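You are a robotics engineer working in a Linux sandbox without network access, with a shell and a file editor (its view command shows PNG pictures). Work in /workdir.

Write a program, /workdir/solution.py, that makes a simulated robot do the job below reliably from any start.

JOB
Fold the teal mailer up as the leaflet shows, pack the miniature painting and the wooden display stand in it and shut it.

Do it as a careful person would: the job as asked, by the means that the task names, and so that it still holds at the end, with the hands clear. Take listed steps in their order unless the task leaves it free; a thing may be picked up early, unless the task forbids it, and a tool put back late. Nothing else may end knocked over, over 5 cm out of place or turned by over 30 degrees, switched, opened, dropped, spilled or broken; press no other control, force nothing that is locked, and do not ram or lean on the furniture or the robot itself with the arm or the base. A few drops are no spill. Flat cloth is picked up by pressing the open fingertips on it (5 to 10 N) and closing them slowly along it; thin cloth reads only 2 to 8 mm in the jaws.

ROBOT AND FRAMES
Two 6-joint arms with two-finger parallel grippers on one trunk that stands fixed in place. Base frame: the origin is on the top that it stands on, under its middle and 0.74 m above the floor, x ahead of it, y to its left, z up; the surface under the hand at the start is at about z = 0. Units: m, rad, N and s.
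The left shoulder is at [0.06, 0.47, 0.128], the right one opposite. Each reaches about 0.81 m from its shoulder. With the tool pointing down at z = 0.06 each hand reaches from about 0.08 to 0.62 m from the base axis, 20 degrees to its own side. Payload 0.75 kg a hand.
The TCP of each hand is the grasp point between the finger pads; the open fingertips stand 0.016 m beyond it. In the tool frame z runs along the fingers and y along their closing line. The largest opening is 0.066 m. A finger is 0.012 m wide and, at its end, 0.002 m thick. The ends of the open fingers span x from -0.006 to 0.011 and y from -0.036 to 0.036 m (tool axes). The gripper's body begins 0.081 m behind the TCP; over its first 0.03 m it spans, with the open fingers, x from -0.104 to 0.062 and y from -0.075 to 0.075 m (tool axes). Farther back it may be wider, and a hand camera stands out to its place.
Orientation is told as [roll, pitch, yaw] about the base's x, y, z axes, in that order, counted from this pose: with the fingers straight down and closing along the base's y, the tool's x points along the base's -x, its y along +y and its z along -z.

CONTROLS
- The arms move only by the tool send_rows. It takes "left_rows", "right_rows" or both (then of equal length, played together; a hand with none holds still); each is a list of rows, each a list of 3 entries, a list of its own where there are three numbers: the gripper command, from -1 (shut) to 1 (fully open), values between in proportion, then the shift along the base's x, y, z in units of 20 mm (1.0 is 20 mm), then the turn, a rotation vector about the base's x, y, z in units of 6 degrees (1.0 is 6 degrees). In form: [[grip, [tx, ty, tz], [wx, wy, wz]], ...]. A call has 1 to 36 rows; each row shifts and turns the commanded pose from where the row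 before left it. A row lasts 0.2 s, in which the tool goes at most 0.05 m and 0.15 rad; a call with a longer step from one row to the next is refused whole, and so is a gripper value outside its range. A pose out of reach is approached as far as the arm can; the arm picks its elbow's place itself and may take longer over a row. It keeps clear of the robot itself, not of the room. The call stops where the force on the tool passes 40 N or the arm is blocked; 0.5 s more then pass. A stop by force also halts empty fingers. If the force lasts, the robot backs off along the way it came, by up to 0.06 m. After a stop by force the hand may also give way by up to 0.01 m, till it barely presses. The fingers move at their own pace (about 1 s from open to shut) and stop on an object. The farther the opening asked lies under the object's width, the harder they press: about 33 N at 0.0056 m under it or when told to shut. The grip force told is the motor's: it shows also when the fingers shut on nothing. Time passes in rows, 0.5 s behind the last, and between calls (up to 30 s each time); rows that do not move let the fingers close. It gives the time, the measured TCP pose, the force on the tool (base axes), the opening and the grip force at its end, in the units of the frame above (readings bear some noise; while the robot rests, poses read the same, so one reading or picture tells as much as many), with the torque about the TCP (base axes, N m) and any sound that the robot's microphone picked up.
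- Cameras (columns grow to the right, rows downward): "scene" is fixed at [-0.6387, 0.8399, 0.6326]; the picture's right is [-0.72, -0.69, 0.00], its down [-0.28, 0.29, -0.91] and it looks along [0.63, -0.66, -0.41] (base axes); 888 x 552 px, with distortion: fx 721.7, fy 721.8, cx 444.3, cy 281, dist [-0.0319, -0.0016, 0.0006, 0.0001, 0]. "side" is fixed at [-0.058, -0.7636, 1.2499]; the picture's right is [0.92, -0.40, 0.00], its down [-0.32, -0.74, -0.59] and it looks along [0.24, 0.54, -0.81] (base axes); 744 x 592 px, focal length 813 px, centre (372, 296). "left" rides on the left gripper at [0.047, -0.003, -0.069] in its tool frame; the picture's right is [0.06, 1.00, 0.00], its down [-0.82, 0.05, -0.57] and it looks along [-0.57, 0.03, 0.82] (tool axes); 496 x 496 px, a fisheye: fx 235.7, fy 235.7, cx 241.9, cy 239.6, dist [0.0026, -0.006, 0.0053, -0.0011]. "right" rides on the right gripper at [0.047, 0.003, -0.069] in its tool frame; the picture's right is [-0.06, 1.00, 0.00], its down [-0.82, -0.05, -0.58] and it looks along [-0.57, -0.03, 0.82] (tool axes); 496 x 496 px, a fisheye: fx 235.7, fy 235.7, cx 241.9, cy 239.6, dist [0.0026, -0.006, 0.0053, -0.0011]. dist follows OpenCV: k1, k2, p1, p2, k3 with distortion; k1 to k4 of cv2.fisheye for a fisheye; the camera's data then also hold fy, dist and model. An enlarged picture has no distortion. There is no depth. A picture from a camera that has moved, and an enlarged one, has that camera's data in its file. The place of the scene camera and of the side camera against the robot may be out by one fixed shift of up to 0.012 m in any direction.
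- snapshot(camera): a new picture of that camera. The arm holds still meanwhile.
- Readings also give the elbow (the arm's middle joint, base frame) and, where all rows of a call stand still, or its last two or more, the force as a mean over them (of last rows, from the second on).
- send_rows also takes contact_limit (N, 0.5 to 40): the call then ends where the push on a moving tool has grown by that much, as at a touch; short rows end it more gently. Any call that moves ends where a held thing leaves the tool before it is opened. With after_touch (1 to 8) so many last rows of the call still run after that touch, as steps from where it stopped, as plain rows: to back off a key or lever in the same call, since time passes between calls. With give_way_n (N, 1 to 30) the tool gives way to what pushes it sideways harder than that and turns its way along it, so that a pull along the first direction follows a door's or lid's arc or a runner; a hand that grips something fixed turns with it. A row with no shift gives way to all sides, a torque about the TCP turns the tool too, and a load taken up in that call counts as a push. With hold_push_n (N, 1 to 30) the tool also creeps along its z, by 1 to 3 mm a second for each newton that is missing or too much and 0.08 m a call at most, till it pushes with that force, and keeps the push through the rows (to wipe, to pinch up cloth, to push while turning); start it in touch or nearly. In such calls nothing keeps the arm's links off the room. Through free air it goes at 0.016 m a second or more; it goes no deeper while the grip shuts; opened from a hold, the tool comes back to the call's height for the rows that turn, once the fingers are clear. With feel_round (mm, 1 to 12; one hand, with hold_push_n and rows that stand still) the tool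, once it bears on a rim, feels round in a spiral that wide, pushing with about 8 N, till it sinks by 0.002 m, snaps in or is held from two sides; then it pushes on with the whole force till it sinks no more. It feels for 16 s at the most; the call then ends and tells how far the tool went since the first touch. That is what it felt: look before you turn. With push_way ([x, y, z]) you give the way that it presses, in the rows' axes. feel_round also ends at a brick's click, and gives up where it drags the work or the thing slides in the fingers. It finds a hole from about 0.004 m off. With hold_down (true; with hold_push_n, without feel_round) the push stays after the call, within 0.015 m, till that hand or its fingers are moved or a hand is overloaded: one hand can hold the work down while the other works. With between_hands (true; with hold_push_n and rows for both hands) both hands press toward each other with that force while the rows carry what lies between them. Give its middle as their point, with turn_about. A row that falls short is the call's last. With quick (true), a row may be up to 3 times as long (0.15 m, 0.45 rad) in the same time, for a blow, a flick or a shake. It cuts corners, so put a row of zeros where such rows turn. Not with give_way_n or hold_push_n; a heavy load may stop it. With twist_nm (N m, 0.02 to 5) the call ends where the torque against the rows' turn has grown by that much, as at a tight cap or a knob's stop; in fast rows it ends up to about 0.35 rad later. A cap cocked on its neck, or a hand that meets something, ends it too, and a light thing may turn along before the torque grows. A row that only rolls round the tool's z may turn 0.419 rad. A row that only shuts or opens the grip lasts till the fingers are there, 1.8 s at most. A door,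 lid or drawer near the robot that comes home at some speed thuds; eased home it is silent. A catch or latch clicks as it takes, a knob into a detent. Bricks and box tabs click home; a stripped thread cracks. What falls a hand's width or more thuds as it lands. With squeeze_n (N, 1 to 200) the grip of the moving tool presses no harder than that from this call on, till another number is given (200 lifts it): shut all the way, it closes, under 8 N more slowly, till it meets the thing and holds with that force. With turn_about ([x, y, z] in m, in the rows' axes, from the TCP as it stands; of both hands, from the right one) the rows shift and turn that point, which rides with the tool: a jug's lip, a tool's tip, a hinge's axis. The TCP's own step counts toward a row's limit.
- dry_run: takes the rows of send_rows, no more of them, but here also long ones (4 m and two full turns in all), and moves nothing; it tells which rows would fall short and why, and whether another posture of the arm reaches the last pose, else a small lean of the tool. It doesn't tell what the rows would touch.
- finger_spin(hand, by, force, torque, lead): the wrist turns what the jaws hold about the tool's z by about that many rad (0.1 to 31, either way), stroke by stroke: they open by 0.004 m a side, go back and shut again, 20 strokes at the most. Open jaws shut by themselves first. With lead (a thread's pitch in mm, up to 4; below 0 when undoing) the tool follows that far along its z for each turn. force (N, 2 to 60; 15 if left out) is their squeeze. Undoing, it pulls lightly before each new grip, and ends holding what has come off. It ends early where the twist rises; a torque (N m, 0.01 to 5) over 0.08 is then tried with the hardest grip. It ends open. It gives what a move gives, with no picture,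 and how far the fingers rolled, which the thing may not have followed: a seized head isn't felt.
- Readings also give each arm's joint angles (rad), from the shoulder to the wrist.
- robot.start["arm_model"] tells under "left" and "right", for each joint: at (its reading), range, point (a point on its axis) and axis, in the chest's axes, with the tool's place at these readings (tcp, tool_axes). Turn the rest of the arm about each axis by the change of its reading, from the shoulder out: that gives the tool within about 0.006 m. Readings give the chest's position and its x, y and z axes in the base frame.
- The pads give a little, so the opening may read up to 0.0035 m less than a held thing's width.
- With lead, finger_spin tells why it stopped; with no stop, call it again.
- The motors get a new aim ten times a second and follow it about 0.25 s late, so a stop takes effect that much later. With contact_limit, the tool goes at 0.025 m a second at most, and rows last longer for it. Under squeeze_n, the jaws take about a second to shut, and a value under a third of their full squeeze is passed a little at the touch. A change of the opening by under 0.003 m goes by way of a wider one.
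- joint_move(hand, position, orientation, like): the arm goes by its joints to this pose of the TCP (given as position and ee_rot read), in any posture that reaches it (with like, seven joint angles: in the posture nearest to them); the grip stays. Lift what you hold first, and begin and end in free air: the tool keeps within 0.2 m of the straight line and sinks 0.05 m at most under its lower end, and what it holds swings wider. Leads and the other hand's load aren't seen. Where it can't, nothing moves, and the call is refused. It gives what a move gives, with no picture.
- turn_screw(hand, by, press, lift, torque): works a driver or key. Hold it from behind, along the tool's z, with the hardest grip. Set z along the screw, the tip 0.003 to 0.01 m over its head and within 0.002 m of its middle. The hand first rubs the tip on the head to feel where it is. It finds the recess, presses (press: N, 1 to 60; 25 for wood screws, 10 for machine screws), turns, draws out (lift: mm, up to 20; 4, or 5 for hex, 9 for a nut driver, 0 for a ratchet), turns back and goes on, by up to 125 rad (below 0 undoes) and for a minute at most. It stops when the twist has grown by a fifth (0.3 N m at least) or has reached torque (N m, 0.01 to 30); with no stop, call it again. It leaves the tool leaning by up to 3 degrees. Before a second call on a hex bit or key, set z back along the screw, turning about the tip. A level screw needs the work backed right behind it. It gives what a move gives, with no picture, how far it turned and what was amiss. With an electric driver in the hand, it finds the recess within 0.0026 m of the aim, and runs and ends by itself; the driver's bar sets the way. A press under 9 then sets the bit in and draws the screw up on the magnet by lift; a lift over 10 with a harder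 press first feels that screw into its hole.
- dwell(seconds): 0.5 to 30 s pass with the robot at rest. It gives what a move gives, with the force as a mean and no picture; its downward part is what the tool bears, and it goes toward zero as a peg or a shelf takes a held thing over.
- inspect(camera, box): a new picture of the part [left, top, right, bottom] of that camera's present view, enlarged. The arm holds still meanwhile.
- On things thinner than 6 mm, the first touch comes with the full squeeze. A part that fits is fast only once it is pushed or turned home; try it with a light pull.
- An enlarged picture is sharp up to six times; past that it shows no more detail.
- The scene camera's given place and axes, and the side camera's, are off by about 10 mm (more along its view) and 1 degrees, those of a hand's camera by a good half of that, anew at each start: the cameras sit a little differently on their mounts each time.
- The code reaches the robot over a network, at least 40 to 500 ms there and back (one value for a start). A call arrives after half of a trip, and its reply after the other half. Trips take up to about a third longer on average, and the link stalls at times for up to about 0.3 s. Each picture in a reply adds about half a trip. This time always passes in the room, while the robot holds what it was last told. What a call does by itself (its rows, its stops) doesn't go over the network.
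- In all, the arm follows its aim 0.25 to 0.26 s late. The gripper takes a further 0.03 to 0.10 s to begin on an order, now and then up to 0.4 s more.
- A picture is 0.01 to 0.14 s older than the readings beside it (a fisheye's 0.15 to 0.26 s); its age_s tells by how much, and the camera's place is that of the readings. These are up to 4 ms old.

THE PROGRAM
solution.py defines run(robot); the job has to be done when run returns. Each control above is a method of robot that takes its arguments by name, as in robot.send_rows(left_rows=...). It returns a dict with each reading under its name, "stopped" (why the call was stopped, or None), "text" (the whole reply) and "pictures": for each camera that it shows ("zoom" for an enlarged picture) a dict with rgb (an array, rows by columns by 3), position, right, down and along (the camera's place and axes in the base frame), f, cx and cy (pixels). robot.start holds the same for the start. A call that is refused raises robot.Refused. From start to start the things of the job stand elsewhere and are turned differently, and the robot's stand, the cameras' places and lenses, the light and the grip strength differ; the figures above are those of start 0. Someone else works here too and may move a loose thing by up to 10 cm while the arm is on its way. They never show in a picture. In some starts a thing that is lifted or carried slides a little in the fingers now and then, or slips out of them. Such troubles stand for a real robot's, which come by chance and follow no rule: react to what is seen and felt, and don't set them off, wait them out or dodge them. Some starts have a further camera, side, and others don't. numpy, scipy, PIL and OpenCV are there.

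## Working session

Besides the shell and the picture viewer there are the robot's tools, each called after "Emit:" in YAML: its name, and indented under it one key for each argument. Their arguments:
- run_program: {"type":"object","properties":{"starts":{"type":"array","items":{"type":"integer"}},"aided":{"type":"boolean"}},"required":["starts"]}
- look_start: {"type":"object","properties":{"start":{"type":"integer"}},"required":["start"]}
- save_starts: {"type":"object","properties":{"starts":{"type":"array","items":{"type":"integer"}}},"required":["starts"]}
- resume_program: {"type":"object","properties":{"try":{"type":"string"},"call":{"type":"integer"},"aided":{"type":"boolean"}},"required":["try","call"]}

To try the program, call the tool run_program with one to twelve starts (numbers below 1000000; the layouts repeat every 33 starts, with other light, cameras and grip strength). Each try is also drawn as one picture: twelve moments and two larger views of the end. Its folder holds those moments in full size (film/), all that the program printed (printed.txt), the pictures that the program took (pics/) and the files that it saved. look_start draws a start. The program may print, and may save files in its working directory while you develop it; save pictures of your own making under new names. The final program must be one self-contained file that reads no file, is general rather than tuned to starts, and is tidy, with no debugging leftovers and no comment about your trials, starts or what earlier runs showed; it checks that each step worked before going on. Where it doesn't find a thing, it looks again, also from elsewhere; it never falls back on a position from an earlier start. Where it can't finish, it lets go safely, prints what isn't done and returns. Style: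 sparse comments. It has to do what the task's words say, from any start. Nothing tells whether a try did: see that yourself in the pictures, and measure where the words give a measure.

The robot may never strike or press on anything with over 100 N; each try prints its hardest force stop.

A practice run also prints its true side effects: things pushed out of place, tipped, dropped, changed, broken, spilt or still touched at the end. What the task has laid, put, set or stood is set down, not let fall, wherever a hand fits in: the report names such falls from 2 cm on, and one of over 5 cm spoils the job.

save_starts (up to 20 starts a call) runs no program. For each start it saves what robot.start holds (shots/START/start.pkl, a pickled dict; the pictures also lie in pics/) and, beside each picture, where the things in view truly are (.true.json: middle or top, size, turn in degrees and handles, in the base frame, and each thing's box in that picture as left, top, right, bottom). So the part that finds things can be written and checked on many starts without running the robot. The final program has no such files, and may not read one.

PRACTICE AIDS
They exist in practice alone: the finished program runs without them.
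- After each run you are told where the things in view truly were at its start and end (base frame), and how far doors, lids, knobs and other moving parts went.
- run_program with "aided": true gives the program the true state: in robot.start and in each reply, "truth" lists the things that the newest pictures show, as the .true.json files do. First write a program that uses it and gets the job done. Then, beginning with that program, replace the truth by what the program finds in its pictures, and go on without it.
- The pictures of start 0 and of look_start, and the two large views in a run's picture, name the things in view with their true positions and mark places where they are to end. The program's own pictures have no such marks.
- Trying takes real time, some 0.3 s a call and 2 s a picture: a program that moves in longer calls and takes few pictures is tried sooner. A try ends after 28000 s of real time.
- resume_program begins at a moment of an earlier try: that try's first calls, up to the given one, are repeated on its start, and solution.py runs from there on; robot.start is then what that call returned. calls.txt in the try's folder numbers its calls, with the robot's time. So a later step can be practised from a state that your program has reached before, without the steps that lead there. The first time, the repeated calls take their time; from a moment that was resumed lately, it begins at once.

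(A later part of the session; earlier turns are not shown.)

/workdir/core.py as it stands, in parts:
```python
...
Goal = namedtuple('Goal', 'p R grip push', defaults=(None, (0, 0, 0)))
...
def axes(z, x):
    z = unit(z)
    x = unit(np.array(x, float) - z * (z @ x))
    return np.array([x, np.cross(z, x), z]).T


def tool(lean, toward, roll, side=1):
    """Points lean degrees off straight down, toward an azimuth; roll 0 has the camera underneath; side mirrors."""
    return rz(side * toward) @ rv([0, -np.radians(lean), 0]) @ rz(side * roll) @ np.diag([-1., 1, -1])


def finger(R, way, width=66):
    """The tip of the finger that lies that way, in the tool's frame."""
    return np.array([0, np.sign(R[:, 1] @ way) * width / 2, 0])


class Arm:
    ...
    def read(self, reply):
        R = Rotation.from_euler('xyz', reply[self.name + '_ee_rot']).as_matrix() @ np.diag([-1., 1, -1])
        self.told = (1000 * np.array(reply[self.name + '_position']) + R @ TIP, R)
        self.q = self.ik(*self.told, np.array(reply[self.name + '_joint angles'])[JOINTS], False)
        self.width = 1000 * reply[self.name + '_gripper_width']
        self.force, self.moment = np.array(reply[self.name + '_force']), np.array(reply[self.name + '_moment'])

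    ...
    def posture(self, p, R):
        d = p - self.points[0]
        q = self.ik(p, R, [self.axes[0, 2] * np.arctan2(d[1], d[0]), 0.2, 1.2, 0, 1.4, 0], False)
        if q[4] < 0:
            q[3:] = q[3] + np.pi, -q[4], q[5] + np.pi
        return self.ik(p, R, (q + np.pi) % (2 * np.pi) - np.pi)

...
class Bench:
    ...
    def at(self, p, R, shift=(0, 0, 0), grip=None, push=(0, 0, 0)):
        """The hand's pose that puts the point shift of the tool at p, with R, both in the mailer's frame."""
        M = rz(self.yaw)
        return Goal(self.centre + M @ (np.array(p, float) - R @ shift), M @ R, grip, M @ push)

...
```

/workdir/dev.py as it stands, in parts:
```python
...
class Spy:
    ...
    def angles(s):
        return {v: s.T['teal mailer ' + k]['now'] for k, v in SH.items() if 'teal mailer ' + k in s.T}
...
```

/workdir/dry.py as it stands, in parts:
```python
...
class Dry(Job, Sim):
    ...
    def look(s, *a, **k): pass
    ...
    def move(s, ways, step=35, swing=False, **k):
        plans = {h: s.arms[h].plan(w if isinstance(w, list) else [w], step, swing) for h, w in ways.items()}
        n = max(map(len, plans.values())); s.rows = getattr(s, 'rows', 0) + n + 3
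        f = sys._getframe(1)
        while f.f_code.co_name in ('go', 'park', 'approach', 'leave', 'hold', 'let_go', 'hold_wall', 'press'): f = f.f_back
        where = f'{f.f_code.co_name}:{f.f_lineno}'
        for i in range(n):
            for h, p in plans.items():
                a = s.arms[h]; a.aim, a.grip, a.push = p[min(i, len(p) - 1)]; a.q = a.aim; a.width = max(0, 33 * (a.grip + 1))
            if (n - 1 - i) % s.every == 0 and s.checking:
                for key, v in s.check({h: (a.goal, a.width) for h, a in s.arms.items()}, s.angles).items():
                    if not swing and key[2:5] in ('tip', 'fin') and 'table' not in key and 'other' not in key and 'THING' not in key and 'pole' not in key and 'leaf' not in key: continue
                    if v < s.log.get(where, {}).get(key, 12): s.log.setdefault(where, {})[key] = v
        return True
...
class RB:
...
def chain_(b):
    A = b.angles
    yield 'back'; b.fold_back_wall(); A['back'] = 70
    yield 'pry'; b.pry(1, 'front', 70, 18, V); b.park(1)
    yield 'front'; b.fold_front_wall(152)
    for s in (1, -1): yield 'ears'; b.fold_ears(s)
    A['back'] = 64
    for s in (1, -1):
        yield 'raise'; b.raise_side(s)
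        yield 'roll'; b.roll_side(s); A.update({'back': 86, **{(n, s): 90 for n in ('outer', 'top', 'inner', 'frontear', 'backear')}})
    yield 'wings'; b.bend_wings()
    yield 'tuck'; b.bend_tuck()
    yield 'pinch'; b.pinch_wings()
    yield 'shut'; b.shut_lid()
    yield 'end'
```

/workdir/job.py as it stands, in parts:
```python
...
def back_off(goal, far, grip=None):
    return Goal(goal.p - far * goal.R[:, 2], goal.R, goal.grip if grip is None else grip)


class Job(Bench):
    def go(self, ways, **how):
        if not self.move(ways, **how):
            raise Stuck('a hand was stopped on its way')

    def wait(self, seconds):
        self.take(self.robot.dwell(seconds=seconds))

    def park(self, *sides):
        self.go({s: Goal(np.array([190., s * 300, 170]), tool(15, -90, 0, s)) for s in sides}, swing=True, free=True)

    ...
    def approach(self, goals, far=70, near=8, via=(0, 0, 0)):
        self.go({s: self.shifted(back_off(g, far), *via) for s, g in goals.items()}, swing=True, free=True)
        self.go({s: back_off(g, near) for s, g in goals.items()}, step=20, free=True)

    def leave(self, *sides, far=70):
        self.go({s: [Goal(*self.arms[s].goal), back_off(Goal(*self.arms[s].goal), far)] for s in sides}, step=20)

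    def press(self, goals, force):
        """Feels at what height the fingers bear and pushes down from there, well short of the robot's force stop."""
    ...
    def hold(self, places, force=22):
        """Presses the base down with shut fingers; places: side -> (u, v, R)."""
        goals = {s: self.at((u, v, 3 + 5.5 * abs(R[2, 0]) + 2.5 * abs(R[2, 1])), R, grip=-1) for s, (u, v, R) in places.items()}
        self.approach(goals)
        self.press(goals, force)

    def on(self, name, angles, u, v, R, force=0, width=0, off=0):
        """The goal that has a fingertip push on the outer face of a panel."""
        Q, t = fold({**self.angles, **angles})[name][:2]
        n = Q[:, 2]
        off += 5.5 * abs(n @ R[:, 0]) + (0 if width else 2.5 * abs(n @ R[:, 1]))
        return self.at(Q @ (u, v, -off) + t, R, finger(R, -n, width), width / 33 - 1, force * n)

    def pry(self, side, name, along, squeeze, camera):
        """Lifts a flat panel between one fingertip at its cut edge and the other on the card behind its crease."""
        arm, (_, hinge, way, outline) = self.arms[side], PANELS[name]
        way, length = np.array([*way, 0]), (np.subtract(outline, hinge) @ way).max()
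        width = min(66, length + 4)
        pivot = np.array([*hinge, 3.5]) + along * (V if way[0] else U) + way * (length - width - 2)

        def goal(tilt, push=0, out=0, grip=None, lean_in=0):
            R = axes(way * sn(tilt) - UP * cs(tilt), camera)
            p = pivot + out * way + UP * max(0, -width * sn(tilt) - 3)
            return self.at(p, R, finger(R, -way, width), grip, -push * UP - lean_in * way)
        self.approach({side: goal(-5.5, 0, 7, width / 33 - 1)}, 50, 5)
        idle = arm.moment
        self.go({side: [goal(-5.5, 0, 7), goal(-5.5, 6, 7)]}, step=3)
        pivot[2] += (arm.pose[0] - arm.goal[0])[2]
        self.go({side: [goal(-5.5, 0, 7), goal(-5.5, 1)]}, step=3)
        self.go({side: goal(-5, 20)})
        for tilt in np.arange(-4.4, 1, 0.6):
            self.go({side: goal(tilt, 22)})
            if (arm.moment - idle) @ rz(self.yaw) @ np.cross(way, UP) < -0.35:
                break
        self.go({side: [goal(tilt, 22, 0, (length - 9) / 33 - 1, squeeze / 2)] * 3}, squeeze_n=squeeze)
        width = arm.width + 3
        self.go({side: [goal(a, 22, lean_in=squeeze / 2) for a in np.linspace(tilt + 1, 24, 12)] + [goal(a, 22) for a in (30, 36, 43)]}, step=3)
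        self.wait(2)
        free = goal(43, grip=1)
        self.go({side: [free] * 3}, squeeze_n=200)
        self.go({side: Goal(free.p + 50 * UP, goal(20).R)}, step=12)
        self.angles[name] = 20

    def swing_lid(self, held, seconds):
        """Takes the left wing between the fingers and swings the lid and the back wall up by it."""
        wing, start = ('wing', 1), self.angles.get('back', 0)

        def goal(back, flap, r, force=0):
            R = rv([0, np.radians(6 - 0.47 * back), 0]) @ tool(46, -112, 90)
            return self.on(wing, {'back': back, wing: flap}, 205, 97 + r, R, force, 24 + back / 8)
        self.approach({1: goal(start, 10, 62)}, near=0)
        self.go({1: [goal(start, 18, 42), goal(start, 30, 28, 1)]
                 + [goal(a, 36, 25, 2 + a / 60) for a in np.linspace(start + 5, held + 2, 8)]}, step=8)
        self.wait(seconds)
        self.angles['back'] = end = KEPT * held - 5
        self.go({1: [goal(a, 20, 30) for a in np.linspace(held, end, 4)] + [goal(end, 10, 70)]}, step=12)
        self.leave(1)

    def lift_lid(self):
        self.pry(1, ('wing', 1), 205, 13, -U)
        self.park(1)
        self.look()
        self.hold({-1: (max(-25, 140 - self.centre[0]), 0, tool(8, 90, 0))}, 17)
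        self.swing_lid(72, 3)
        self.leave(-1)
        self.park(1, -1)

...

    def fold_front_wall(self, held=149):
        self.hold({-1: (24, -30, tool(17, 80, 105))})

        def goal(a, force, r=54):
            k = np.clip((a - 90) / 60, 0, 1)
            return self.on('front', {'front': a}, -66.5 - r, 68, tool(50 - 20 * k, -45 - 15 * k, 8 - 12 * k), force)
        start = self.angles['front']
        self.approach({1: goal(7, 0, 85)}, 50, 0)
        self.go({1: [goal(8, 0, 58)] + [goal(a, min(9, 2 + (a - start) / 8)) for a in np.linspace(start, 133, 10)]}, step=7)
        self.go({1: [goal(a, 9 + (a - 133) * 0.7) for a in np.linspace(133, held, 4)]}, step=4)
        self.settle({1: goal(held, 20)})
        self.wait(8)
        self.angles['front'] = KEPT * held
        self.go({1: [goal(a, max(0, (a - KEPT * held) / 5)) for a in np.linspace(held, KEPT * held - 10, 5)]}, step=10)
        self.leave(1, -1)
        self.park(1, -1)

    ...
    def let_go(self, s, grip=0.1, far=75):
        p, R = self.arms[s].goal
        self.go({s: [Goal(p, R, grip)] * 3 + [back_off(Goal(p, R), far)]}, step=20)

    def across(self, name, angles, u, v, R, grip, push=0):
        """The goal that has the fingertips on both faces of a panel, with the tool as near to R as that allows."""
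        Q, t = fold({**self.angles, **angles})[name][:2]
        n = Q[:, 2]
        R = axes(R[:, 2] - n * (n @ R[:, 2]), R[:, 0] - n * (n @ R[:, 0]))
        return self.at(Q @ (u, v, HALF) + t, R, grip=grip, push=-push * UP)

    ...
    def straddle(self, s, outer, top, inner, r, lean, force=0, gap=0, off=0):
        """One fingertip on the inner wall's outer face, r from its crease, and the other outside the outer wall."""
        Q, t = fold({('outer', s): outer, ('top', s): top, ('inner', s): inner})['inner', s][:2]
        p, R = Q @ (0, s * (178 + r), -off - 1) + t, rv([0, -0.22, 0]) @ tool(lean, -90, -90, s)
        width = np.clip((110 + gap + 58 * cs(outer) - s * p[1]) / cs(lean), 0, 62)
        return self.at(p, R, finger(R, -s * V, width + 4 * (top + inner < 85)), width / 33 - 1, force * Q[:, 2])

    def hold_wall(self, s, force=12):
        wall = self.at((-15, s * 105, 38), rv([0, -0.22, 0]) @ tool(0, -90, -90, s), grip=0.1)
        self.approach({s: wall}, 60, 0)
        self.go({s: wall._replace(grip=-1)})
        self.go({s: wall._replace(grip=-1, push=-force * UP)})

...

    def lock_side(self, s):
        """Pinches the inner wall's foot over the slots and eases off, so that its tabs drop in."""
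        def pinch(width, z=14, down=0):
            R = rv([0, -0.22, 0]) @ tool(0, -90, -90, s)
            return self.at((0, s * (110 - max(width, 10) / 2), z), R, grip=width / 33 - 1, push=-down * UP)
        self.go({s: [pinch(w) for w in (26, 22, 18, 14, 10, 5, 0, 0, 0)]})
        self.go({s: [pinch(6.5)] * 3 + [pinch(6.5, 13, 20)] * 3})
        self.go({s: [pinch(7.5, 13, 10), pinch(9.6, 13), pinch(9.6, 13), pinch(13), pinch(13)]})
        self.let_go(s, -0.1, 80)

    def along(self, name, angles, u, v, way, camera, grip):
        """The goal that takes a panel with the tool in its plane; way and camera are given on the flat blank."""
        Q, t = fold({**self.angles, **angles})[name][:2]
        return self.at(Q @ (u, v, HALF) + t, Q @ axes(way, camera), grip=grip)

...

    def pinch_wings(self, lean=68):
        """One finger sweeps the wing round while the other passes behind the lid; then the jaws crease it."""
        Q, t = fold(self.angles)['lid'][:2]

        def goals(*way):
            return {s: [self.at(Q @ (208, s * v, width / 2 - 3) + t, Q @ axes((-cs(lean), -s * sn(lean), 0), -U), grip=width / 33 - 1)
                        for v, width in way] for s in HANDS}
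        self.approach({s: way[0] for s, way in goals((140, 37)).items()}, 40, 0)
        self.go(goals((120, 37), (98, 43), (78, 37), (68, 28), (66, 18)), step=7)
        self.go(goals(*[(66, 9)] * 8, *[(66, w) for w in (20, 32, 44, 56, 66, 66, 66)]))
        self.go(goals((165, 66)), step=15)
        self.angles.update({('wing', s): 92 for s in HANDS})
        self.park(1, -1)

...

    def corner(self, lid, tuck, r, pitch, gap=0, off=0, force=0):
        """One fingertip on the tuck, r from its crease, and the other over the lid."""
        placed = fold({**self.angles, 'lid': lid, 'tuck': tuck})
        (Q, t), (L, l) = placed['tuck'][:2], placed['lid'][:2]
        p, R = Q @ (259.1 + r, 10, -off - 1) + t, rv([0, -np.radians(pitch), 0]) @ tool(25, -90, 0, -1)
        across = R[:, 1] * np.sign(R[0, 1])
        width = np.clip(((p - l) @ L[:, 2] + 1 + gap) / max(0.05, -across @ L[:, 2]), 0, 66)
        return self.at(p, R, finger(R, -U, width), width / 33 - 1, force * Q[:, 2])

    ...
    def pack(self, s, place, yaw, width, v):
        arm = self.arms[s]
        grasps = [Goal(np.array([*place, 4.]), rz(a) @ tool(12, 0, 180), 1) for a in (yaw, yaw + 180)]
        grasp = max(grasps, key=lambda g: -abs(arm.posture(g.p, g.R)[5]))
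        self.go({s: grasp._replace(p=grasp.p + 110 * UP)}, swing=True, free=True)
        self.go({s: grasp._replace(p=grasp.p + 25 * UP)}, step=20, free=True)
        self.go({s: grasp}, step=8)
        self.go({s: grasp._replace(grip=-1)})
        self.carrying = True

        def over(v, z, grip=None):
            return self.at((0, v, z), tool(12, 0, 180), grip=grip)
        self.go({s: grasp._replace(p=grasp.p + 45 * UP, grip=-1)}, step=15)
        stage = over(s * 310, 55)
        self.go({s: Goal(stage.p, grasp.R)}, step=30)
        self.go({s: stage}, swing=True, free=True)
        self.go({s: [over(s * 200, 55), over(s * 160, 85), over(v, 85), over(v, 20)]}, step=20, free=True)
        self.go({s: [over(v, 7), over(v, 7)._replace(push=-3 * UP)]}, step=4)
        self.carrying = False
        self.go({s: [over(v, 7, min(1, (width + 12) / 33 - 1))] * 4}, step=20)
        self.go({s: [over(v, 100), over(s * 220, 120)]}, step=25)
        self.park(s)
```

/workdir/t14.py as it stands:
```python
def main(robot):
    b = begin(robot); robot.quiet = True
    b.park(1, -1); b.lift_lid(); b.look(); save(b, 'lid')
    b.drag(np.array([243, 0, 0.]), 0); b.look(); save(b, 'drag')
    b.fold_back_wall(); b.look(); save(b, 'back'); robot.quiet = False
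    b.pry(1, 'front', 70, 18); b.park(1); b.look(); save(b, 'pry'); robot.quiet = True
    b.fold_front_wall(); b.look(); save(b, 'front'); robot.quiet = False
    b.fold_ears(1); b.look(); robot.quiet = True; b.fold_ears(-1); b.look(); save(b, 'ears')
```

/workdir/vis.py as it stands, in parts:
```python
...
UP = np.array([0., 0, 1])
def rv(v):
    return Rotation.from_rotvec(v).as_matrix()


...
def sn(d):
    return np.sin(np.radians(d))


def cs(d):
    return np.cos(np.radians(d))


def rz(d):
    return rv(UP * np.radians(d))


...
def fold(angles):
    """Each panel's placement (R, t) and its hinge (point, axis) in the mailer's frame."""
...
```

```bash
cd /workdir && cp job.py job_old1.py && python3 - <<'EOF'
s=open('job.py').read()
def cut(a,b,new):
    global s
    i=s.index(a); j=s.index(b,i+5) if b else len(s); s=s[:i]+new+s[j:]
cut("    def pry(self","    def swing_lid",'''    def pry_wing(self):
        """Lifts the flat left wing between one fingertip at its cut edge and the other on the lid behind its crease."""
        arm, width, pivot = self.arms[1], 58, np.array([205, 91, 3.5])

        def goal(tilt, push=0, out=0, grip=None):
            R = axes(V * sn(tilt) - UP * cs(tilt), -U)
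            p = pivot + out * V + UP * max(0, -width * sn(tilt) - 3)
            return self.at(p, R, finger(R, -V, width), grip, -push * UP)
        self.approach({1: goal(-5.5, 0, 7, width / 33 - 1)}, 50, 5)
        idle = arm.moment
        self.go({1: [goal(-5.5, 0, 7), goal(-5.5, 6, 7)]}, step=3)
        pivot[2] += (arm.pose[0] - arm.goal[0])[2]
        self.go({1: [goal(-5.5, 0, 7), goal(-5.5, 1)]}, step=3)
        self.go({1: goal(-5, 20)})
        for tilt in np.arange(-4.4, 1, 0.6):
            self.go({1: goal(tilt, 21)})
            if (arm.moment - idle) @ rz(self.yaw) @ U < -0.35:
                break
        self.go({1: goal(tilt, 21, grip=45 / 33 - 1)}, squeeze_n=13)
        width = arm.width + 3
        self.go({1: [goal(a, 21) for a in np.linspace(tilt + 3, 43, 8)]}, step=3)
        self.wait(2)
        free = goal(43, grip=1)
        self.go({1: [free] * 3}, squeeze_n=200)
        self.go({1: Goal(free.p + 50 * UP, goal(20).R)}, step=12)
        self.angles['wing', 1] = 22

''')
s=s.replace("""        self.pry(1, ('wing', 1), 205, 13, -U)
        self.park(1)
        self.look()
""","")
cut("    def fold_front_wall","        self.hold({-1: (24",'''    def raise_front_wall(self):
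        """The right hand rocks the blank back by its lid, so that the left one gets a finger under the front wall."""
        def lid(rock, off=0):
            return self.on('lid', {'back': self.angles['back'] - rock}, 215, -25, tool(40, 40, 90), off=off)

        def wall(a, r, z=0):
            R = tool(46, -48, 90)
            return self.at((-66.5 - r * cs(a), 72, r * sn(a) + z), R, finger(R, -U, 40), 40 / 33 - 1)
        self.go({-1: back_off(lid(0, 8), 40), 1: wall(0, 78, 50)}, swing=True, free=True)
        self.go({-1: lid(0, 8), 1: wall(0, 78, 5)}, step=20, free=True)
        self.go({-1: [lid(a) for a in (0, 4, 8, 11)]}, step=6)
        self.go({1: wall(0, 48, 5)}, step=10)
        self.go({-1: [lid(5), lid(0), lid(0, 25)]}, step=6)
        self.hold({-1: (-36, -35, tool(17, 80, 105))}, 18)
        self.go({1: [wall(a, 50) for a in np.linspace(15, 65, 5)]}, step=6)
        self.wait(2)
        self.go({1: [wall(40, 50), wall(22, 52), wall(18, 85)]}, step=12)
        self.angles['front'] = 32
        self.leave(1, -1, far=50)

    def fold_front_wall(self, held=151):
''')
cut("    def hold_wall","    def lock_side",'''    def hold_front(self, side):
        """Takes the front wall between the fingers, upright, and presses the box down by it."""
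        def wall(a, grip):
            return self.across('front', {'front': a}, -112, 62 * side, tool(36, -90, 0, side), grip)
        self.approach({side: wall(self.angles['front'], 0)}, 60, 0)
        self.go({side: wall(self.angles['front'], -1)})
        self.press({side: wall(88, -1)}, 20)

    def roll_side(self, s):
        """Rolls the top and the inner wall over the ears."""
        def roll(*way):
            self.go({s: [self.straddle(s, *w) for w in way]}, step=6)

        def push(a):
            R = rv([0, -0.22, 0]) @ tool(21, -90, -90, s)
            return self.at((0, s * (111 + 63 * cos_(a)), 63 * sn(a) - 4 - (a - outer) / 6), R, finger(R, s * V, 52), 52 / 33 - 1)
        outer, top, inner = (self.angles.get((name, s), 0) for name in ('outer', 'top', 'inner'))
        self.hold_front(-s)
        if top + inner < 60:
            self.approach({s: self.straddle(s, outer - 4, top, inner, 58, 16, 0, 60, 22)}, 10, 0, (0, 20 * s, 0))
            roll((outer, top, inner, 56, 16, 1, 60, 4), (60, top + 3, inner + 3, 52, 16, 2, 60, 2), (78, top + 5, inner + 5, 46, 16, 2, 60),
                 (89, top + 10, 9, 40, 16, 3, 60), (90, max(36, top + 15), 13, 38, 16, 4, 20))
            roll((90, 60, 12, 37, 16, 3, 4))
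        else:
            self.approach({s: push(outer - 6)}, 50, 0)
            self.go({s: [push(a) for a in np.linspace(outer, 90, 5)]}, step=6)
        roll((90, 85, 12, 35, 13, 3))
        roll((90, 104, 12, 34, 8, 3))
        self.wait(4)
        roll((90, 102, 30, 38, 3, 3), (90, 100, 45, 46, 0, 2))
        roll((90, 99, 58, 54, 0, 2))
        self.lock_side(s)
        self.let_go(-s)
        self.park(1, -1)

'''.replace('cos_','cs'))
cut("    def pinch_wings","    def corner",'''    def pinch_wing(self, s, lean=68):
        """One finger sweeps the wing round while the other passes behind the lid; then the jaws crease it."""
        Q, t = fold(self.angles)['lid'][:2]

        def goals(*way):
            return [self.at(Q @ (208, s * v, width / 2 - 3) + t, Q @ axes((-cs(lean), -s * sn(lean), 0), -U), grip=width / 33 - 1)
                    for v, width in way]
        self.hold_front(-s)
        self.approach({s: goals((140, 37))[0]}, 40, 0)
        self.go({s: goals((120, 37), (98, 43), (78, 37), (68, 28), (66, 18))}, step=7)
        self.go({s: goals(*[(66, 9)] * 6, *[(66, w) for w in (20, 32, 44, 56, 66, 66, 66)])})
        self.go({s: goals((165, 66))}, step=15)
        self.angles['wing', s] = 92
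        self.let_go(-s)
        self.park(1, -1)

    def bend_tuck(self, held=105, lean=32):
        def goal(a, grip=-1):
            return self.along('tuck', {'tuck': a}, 281, -66, (-cs(lean), sn(lean), 0), -U, grip)
        start = self.angles.get('tuck', 0)
        self.hold_front(1)
        self.approach({-1: goal(start, 0.3)}, 65, 0)
        self.go({-1: goal(start)})
        self.go({-1: [goal(a) for a in np.linspace(start, held, 9)]}, step=8)
        self.wait(2)
        self.go({-1: [goal(a) for a in np.linspace(held, 0.54 * held, 4)]}, step=8)
        self.angles['tuck'] = 0.54 * held
        self.let_go(-1, 0.3)
        self.let_go(1)
        self.park(1, -1)

''')
s=s.replace("key=lambda g: -abs(arm.posture(g.p, g.R)[5]))","key=lambda g: -abs(arm.posture(g.p, g.R)[5]))").replace("        self.go({s: grasp}, step=8)\n","        self.move({s: grasp}, step=8)\n").replace("self.go({s: grasp._replace(grip=-1)})","self.move({s: Goal(*arm.goal, -1)})")
open('job.py','w').write(s)
s=open('dry.py').read()
s=s.replace("b.pry(1, 'front', 70, 18, V); b.park(1)","b.raise_front_wall(); b.park(1, -1)").replace("b.fold_front_wall(152)","b.fold_front_wall()").replace("b.pinch_wings()","b.pinch_wing(-1); b.pinch_wing(1)").replace("'hold_wall', 'press')","'hold_front', 'press')")
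open('dry.py','w').write(s)
EOF
cat > d12.py <<'EOF'
from dry import *
pose = tuple(map(float, sys.argv[1:4]))
b = Dry(*pose); b.robot = RB(); b.every = 3; b.checking = False; b.park(1, -1); b.checking = True; b.angles = {'back': 27, ('wing', 1): 25}
for st in chain_(b):
    if st == 'wings': b.angles.update({('outer', 1): 51, ('top', 1): 40, ('inner', 1): 64}); b.roll_side(1); b.angles.update({('outer', 1): 90, ('top', 1): 90, ('inner', 1): 90})
for w, d in b.log.items():
    if w.split(':')[0] in sys.argv[4:]:
        x = sorted((round(v), k) for k, v in d.items() if v < 5)
        if x: print(w, ' | '.join(f'{v} {k}' for v, k in x[:3]).replace("'", ''))
EOF
python3 d12.py 240 5 -4 raise_front_wall roll_side roll pinch_wing bend_tuck lock_side | cut -c1-150
```

```text
raise_front_wall:131 5 R fish (wing, -1)
raise_front_wall:132 5 R fish (wing, -1)
roll_side:234 -3 L tip-1 front | -2 R tip+1 front
roll_side:239 -2 R tip+1 front
bend_tuck:305 -3 L tip-1 front
pinch_wing:292 -3 L tip-1 front | -2 R tip+1 front
```

```bash
cd /workdir && ls && cat core.py
```

```text
calfit.pkl
core.py
d1.py
d10.py
d10a.txt
d10b.txt
d11.py
d12.py
d2.py
d3.py
d4.py
d5.py
d6.py
d7.py
d8.py
d9.py
dev.py
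dry.py
e1.py
e10.py
e2.py
e3.py
e4.py
e5.py
e6.py
e7.py
e8.py
e9.py
geo.py
id1.py
id2.py
job.py
job_old1.py
kin.py
last.sh
lay.py
lib0.py
lib1.py
mk.py
mk.sh
mont.py
pics
poses.pkl
rect.py
rect2.py
runs
shots
sil.py
sim.py
solution.py
start0
summ.py
t1.py
t10.py
t11.py
t12.py
t13.py
t14.py
t15.py
t16.py
t17.py
t18.py
t19.py
t2.py
t20.py
t21.py
t22.py
t23.py
t24.py
t25.py
t26.py
t27.py
t28.py
t29.py
t3.py
t4.py
t4b.py
t5.py
t6.py
t7.py
t8.py
t9.py
tips.py
trk.pkl
vis.py
from vis import *
from tips import *
import re
from collections import namedtuple
from scipy.optimize import least_squares

HANDS = {1: 'left', -1: 'right'}
JOINTS = [0, 1, 3, 4, 5, 6]
TIP = np.array([4, 0, 15.5])
TIP_CORNERS = np.array([(9, -1, 15.1), (-1.1, -1, 15.2), (9, 1, 15.1), (-1.1, 1, 15.2)])
STICTION = np.array([2.7, 3.7, 6.3, 1.8, 3, 1.5]) * 1e-3
STIFFNESS = np.array([80, 280, 250, 80, 180, 40])
Goal = namedtuple('Goal', 'p R grip push', defaults=(None, (0, 0, 0)))


class Stuck(Exception):
    pass


def axes(z, x):
    z = unit(z)
    x = unit(np.array(x, float) - z * (z @ x))
    return np.array([x, np.cross(z, x), z]).T


def tool(lean, toward, roll, side=1):
    """Points lean degrees off straight down, toward an azimuth; roll 0 has the camera underneath; side mirrors."""
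    return rz(side * toward) @ rv([0, -np.radians(lean), 0]) @ rz(side * roll) @ np.diag([-1., 1, -1])


def finger(R, way, width=66):
    """The tip of the finger that lies that way, in the tool's frame."""
    return np.array([0, np.sign(R[:, 1] @ way) * width / 2, 0])


class Arm:
    """Kinematics of the fingertips' middle; offset turns joint readings into true angles."""

    def __init__(self, start, side):
        self.side, self.name = side, HANDS[side]
        model = start['arm_model'][self.name]
        C, c = np.array(start['chest axes']).T, np.array(start['chest position'])
        self.zero, self.range = np.array(model['at'])[JOINTS], np.array(model['range'])[JOINTS]
        self.points = 1000 * (np.array(model['point'])[JOINTS] @ C.T + c)
        self.axes = np.array([unit(C @ a) for a in np.array(model['axis'])[JOINTS]])
        self.skews = [np.cross(np.eye(3), a) for a in self.axes]
        self.tool = Rotation.from_matrix(C @ np.array(model['tool_axes']).T).as_matrix()
        self.tip = 1000 * (C @ model['tcp'] + c) + self.tool @ TIP
        self.offset, self.heading, self.grip = np.zeros(6), np.zeros(6), 1.
        self.read(start)
        self.halt()
        self.sent = self.fk(self.lead(self.q))
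        p, R = self.told
        view = View(start['pictures'][self.name])
        self.mount = self.given_mount = ((view.p - p) @ R, R.T @ view.R)

    def read(self, reply):
        R = Rotation.from_euler('xyz', reply[self.name + '_ee_rot']).as_matrix() @ np.diag([-1., 1, -1])
        self.told = (1000 * np.array(reply[self.name + '_position']) + R @ TIP, R)
        self.q = self.ik(*self.told, np.array(reply[self.name + '_joint angles'])[JOINTS], False)
        self.width = 1000 * reply[self.name + '_gripper_width']
        self.force, self.moment = np.array(reply[self.name + '_force']), np.array(reply[self.name + '_moment'])

    def halt(self):
        self.sent, self.aim = self.told, self.q.copy()
        self.drift, self.push, self.extra = np.zeros(6), np.zeros(3), np.zeros(3)

    def links(self, q):
        R, t, P, A = np.eye(3), np.zeros(3), np.zeros((6, 3)), np.zeros((6, 3))
        for j, (K, d) in enumerate(zip(self.skews, q - self.zero)):
            P[j], A[j] = R @ self.points[j] + t, R @ self.axes[j]
            R = R @ (np.eye(3) + np.sin(d) * K + (1 - np.cos(d)) * K @ K)
            t = P[j] - R @ self.points[j]
        return R @ self.tip + t, R @ self.tool, P, A

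    def fk(self, q):
        return self.links(q)[:2]

    def ik(self, p, R, q, bounded=True):
        """Where a joint comes to its end, the tip keeps its place and the tool's direction gives."""
        q = np.array(q, float)
        low, high = self.range.T + self.offset + [[0.07, 0.07, 0.3, 0.07, 0.07, 0.07], [-0.07] * 6] if bounded else (-9, 9)
        for _ in range(40):
            q = np.clip(q, low, high)
            a, Q, P, A = self.links(q)
            e, J = np.r_[p - a, 20 * lg(R @ Q.T)], np.c_[np.cross(A, a - P), 20 * A].T
            for _ in range(2):
                d = np.linalg.solve(J.T @ J + 0.01 * np.eye(6), J.T @ e)
                J[:, (q <= low) & (d < 0) | (q >= high) & (d > 0)] = 0
            if np.abs(d).max() < 2e-5:
                break
            q += d * min(1, 0.4 / np.abs(d).max())
        return np.clip(q, low, high)

    def posture(self, p, R):
        d = p - self.points[0]
        q = self.ik(p, R, [self.axes[0, 2] * np.arctan2(d[1], d[0]), 0.2, 1.2, 0, 1.4, 0], False)
        if q[4] < 0:
            q[3:] = q[3] + np.pi, -q[4], q[5] + np.pi
        return self.ik(p, R, (q + np.pi) % (2 * np.pi) - np.pi)

    def reaches(self, p, R, q):
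        a, A = self.fk(q)
        return np.linalg.norm(a - p) < 3 and np.linalg.norm(lg(A @ R.T)) < 0.3

    @property
    def pose(self):
        return self.fk(self.q + self.offset)

    @property
    def goal(self):
        return self.fk(self.aim + self.offset)

    def camera(self, q=None):
        p, R = self.fk((self.q if q is None else q) + self.offset)
        return p + R @ self.mount[0], R @ self.mount[1]

    def plan(self, way, step, swing):
        """Joint angles, grip and push, row by row: along straight lines, or with swing by the joints."""
        q, grip, push, out = self.aim + self.offset, self.grip, self.push, []
        for goal in way:
            p1, R1, grip1, push1 = Goal(*goal)
            p0, R0 = self.fk(q)
            w, grip1 = lg(R1 @ R0.T), grip if grip1 is None else grip1
            n = max(np.linalg.norm(p1 - p0) / step, np.linalg.norm(w) / 0.12, np.linalg.norm(push1 - push) / 6, 1e-3)
            if swing:
                q0, q1 = q, self.posture(p1, R1)
                n = max(n, np.abs(q1 - q0).max() / 0.25)
                path = [self.fk(q0 + (q1 - q0) * s) for s in np.linspace(0, 1, 13)]
                for (a, A), (b, B) in zip(path, path[1:]):
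                    n = max(n, 12 * np.linalg.norm(b - a) / 42, 12 * np.linalg.norm(lg(B @ A.T)) / 0.13)
            for s in np.linspace(0, 1, int(np.ceil(n)) + 1)[1:]:
                q = q0 + (q1 - q0) * s if swing else self.ik(p0 + (p1 - p0) * s, rv(w * s) @ R0, q)
                out.append((q - self.offset, grip + (grip1 - grip) * s, push + (push1 - push) * s))
            grip, push = out[-1][1:]
            if not self.reaches(p1, R1, q):
                raise Stuck(f'the {self.name} hand does not reach {p1.round()}')
        return out

    def lead(self, q):
        """The angles to ask for so that the soft joints come to rest at q despite weight, friction and the push."""
        tip, _, P, A = self.links(q)
        load = np.zeros(6)
        for j, masses in ((1, [(1, P[2]), (0.6, P[4]), (0.5, tip)]), (2, [(0.6, P[4]), (0.5, tip)])):
            load[j] = sum(m * np.cross(UP, c - P[j]) @ A[j] for m, c in masses) / 1000
        give = np.cross(A, tip - P) @ self.push / 1000 / STIFFNESS
        return q - 0.023 * load + give + self.heading * (STICTION + [0, 0.0134 * abs(load[1]), 0, 0, 0, 0])

    def learn(self, most):
        (p, R), (a, A) = self.told, self.fk(self.aim)
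        if np.linalg.norm(p - a) < most:
            self.drift += np.r_[p - a, 0.5 * lg(R @ A.T)]

    def row(self, q, grip, push):
        self.heading = np.clip(self.heading + (q - self.aim) / 0.002, -1, 1)
        self.aim, self.grip, self.push = q, grip, push
        (p0, R0), (p1, R1) = self.sent, self.fk(self.lead(q))
        p1, R1 = p1 + self.extra - self.drift[:3], rv(-self.drift[3:]) @ R1
        d, w = p1 - R1 @ TIP - p0 + R0 @ TIP, lg(R1 @ R0.T)
        k = min(1, 49 / (np.linalg.norm(d) + 1e-9), 0.148 / (np.linalg.norm(w) + 1e-9))
        R1 = rv(k * w) @ R0
        self.sent = (p0 + k * d + (R1 - R0) @ TIP, R1)
        return [float(np.clip(grip, -1, 1)), (k * d / 20).tolist(), (np.degrees(k * w) / 6).tolist()]


class Bench:
    def __init__(self, robot):
        self.robot = robot
        self.arms = {side: Arm(robot.start, side) for side in HANDS}
        self.centre, self.yaw, self.angles = np.zeros(3), 0., {}
        self.said, self.carrying = '', False

    def take(self, reply):
        for arm in self.arms.values():
            if arm.name + '_position' in reply:
                arm.read(reply)
        return reply

    def move(self, ways, step=35, swing=False, free=False, keep=False, **limits):
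        """ways: side -> poses. free: the hands end in the air, so what they lack there is sag."""
        plans = {s: self.arms[s].plan(way if isinstance(way, list) else [way], step, swing) for s, way in ways.items()}
        n = max(map(len, plans.values()))
        for s in () if keep else plans:
            self.arms[s].extra = np.zeros(3)
        i = 0
        while i < n:
            rows = {HANDS[s] + '_rows': [self.arms[s].row(*plan[min(k, len(plan) - 1)]) for k in range(i, min(i + 36, n))]
                    for s, plan in plans.items()}
            reply = self.take(self.robot.send_rows(**rows, **limits))
            self.said = reply['text']
            brushed = not self.carrying and re.search(r'in row (\d+).*held thing left', reply['stopped'] or '')
            i += int(brushed[1]) if brushed else 36
            if reply['stopped'] or 'out of reach' in self.said:
                for s in plans:
                    self.arms[s].halt()
                if not brushed:
                    return False
        for s in plans if free else ():
            self.arms[s].learn(np.inf if swing else 8)
        return True

    def settle(self, goals, tries=3, within=1.2):
        """Adds to the commands what the loaded hands still lack; the next move begins without it again."""
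        for _ in range(tries):
            lack = {s: self.arms[s].goal[0] - self.arms[s].pose[0] for s in goals}
            if max(map(np.linalg.norm, lack.values())) < within:
                break
            for s, d in lack.items():
                self.arms[s].extra += d * min(1, 8 / np.linalg.norm(d))
            if not self.move(goals, keep=True):
                return False
        return True

    def at(self, p, R, shift=(0, 0, 0), grip=None, push=(0, 0, 0)):
        """The hand's pose that puts the point shift of the tool at p, with R, both in the mailer's frame."""
        M = rz(self.yaw)
        return Goal(self.centre + M @ (np.array(p, float) - R @ shift), M @ R, grip, M @ push)

    def local(self, p, R):
        M = rz(self.yaw)
        return (p - self.centre) @ M, M.T @ R

    def snap(self, camera, wait=True):
        if wait:
            self.take(self.robot.dwell(seconds=0.5))
        return View(self.robot.snapshot(camera=camera)['pictures'][camera])

    def calibrate(self):
        """Finds the joints' offsets, the hand cameras' mounts and the blank's place from views of the blank."""
        shots, corners, x = [], {}, np.zeros(27)
        centre, yaw = self.centre.copy(), self.yaw
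        scale = np.r_[30, 30, 10, np.tile(np.r_[np.radians([1, 1, 1, 3, 3, 3]), 6, 3, 6, np.radians([0.7] * 3)], 2)]

        def misfit(x):
            y = x * scale
            self.centre, self.yaw = centre + [*y[:2], 0], yaw + y[2]
            for arm, z in zip(self.arms.values(), y[3:].reshape(2, 12)):
                arm.offset = z[:6]
                arm.mount = (arm.given_mount[0] + z[6:9], rv(z[9:]) @ arm.given_mount[1])
            out = [x]
            for arm, q, _, found, weight in shots:
                p, R = self.local(*arm.camera(q))
                out.append(weight @ np.r_[found['p'] - p, lg(found['R'] @ R.T)])
            for arm, (view, px) in corners.items():
                tips = TIP_CORNERS * [1, 33, 1] - TIP
                out.append((view.project((tips - arm.mount[0]) @ arm.mount[1]) - px).ravel() / 0.6)
            return np.concatenate(out)
        for k, (u, v, z, lean, turn) in enumerate([(110, 150, 130, (0, -0.2), 20), (40, 170, 50, (0.1, -0.7), 70),
                                                   (130, 130, 70, (0.3, -0.3), -40), (40, 130, 40, (-0.2, 0), 0),
                                                   (80, 130, 60, (0.3, -0.4), 110)]):
            self.move({s: self.at((u, s * v, z), axes((lean[0], s * lean[1], -1), (-cs(turn), -s * sn(turn), 0)))
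                       for s in HANDS}, swing=True, free=True)
            for s, arm in self.arms.items():
                view = self.snap(arm.name, s > 0)
                found = fit(view, *self.local(*arm.camera())[::-1], {}, {}, 10, 4, (30, 24, 16, 10, 6, 4, 3)[min(2 * k, 2):])
                if found['matched'] > max(60, 0.6 * found['shown']):
                    cov = found['cov'] + np.diag(np.r_[[0.4] * 3, np.radians([0.12] * 3)] ** 2)
                    shots.append((arm, arm.q, view, found, np.linalg.cholesky(np.linalg.inv(cov)).T))
                views = [shot[2] for shot in shots if shot[0] is arm]
                if len(views) > 3:
                    corners[arm] = (view, tip_corners(views))
            x = least_squares(misfit, x, loss='soft_l1', f_scale=2).x
            self.cal = misfit(x)
        return len(shots)
```

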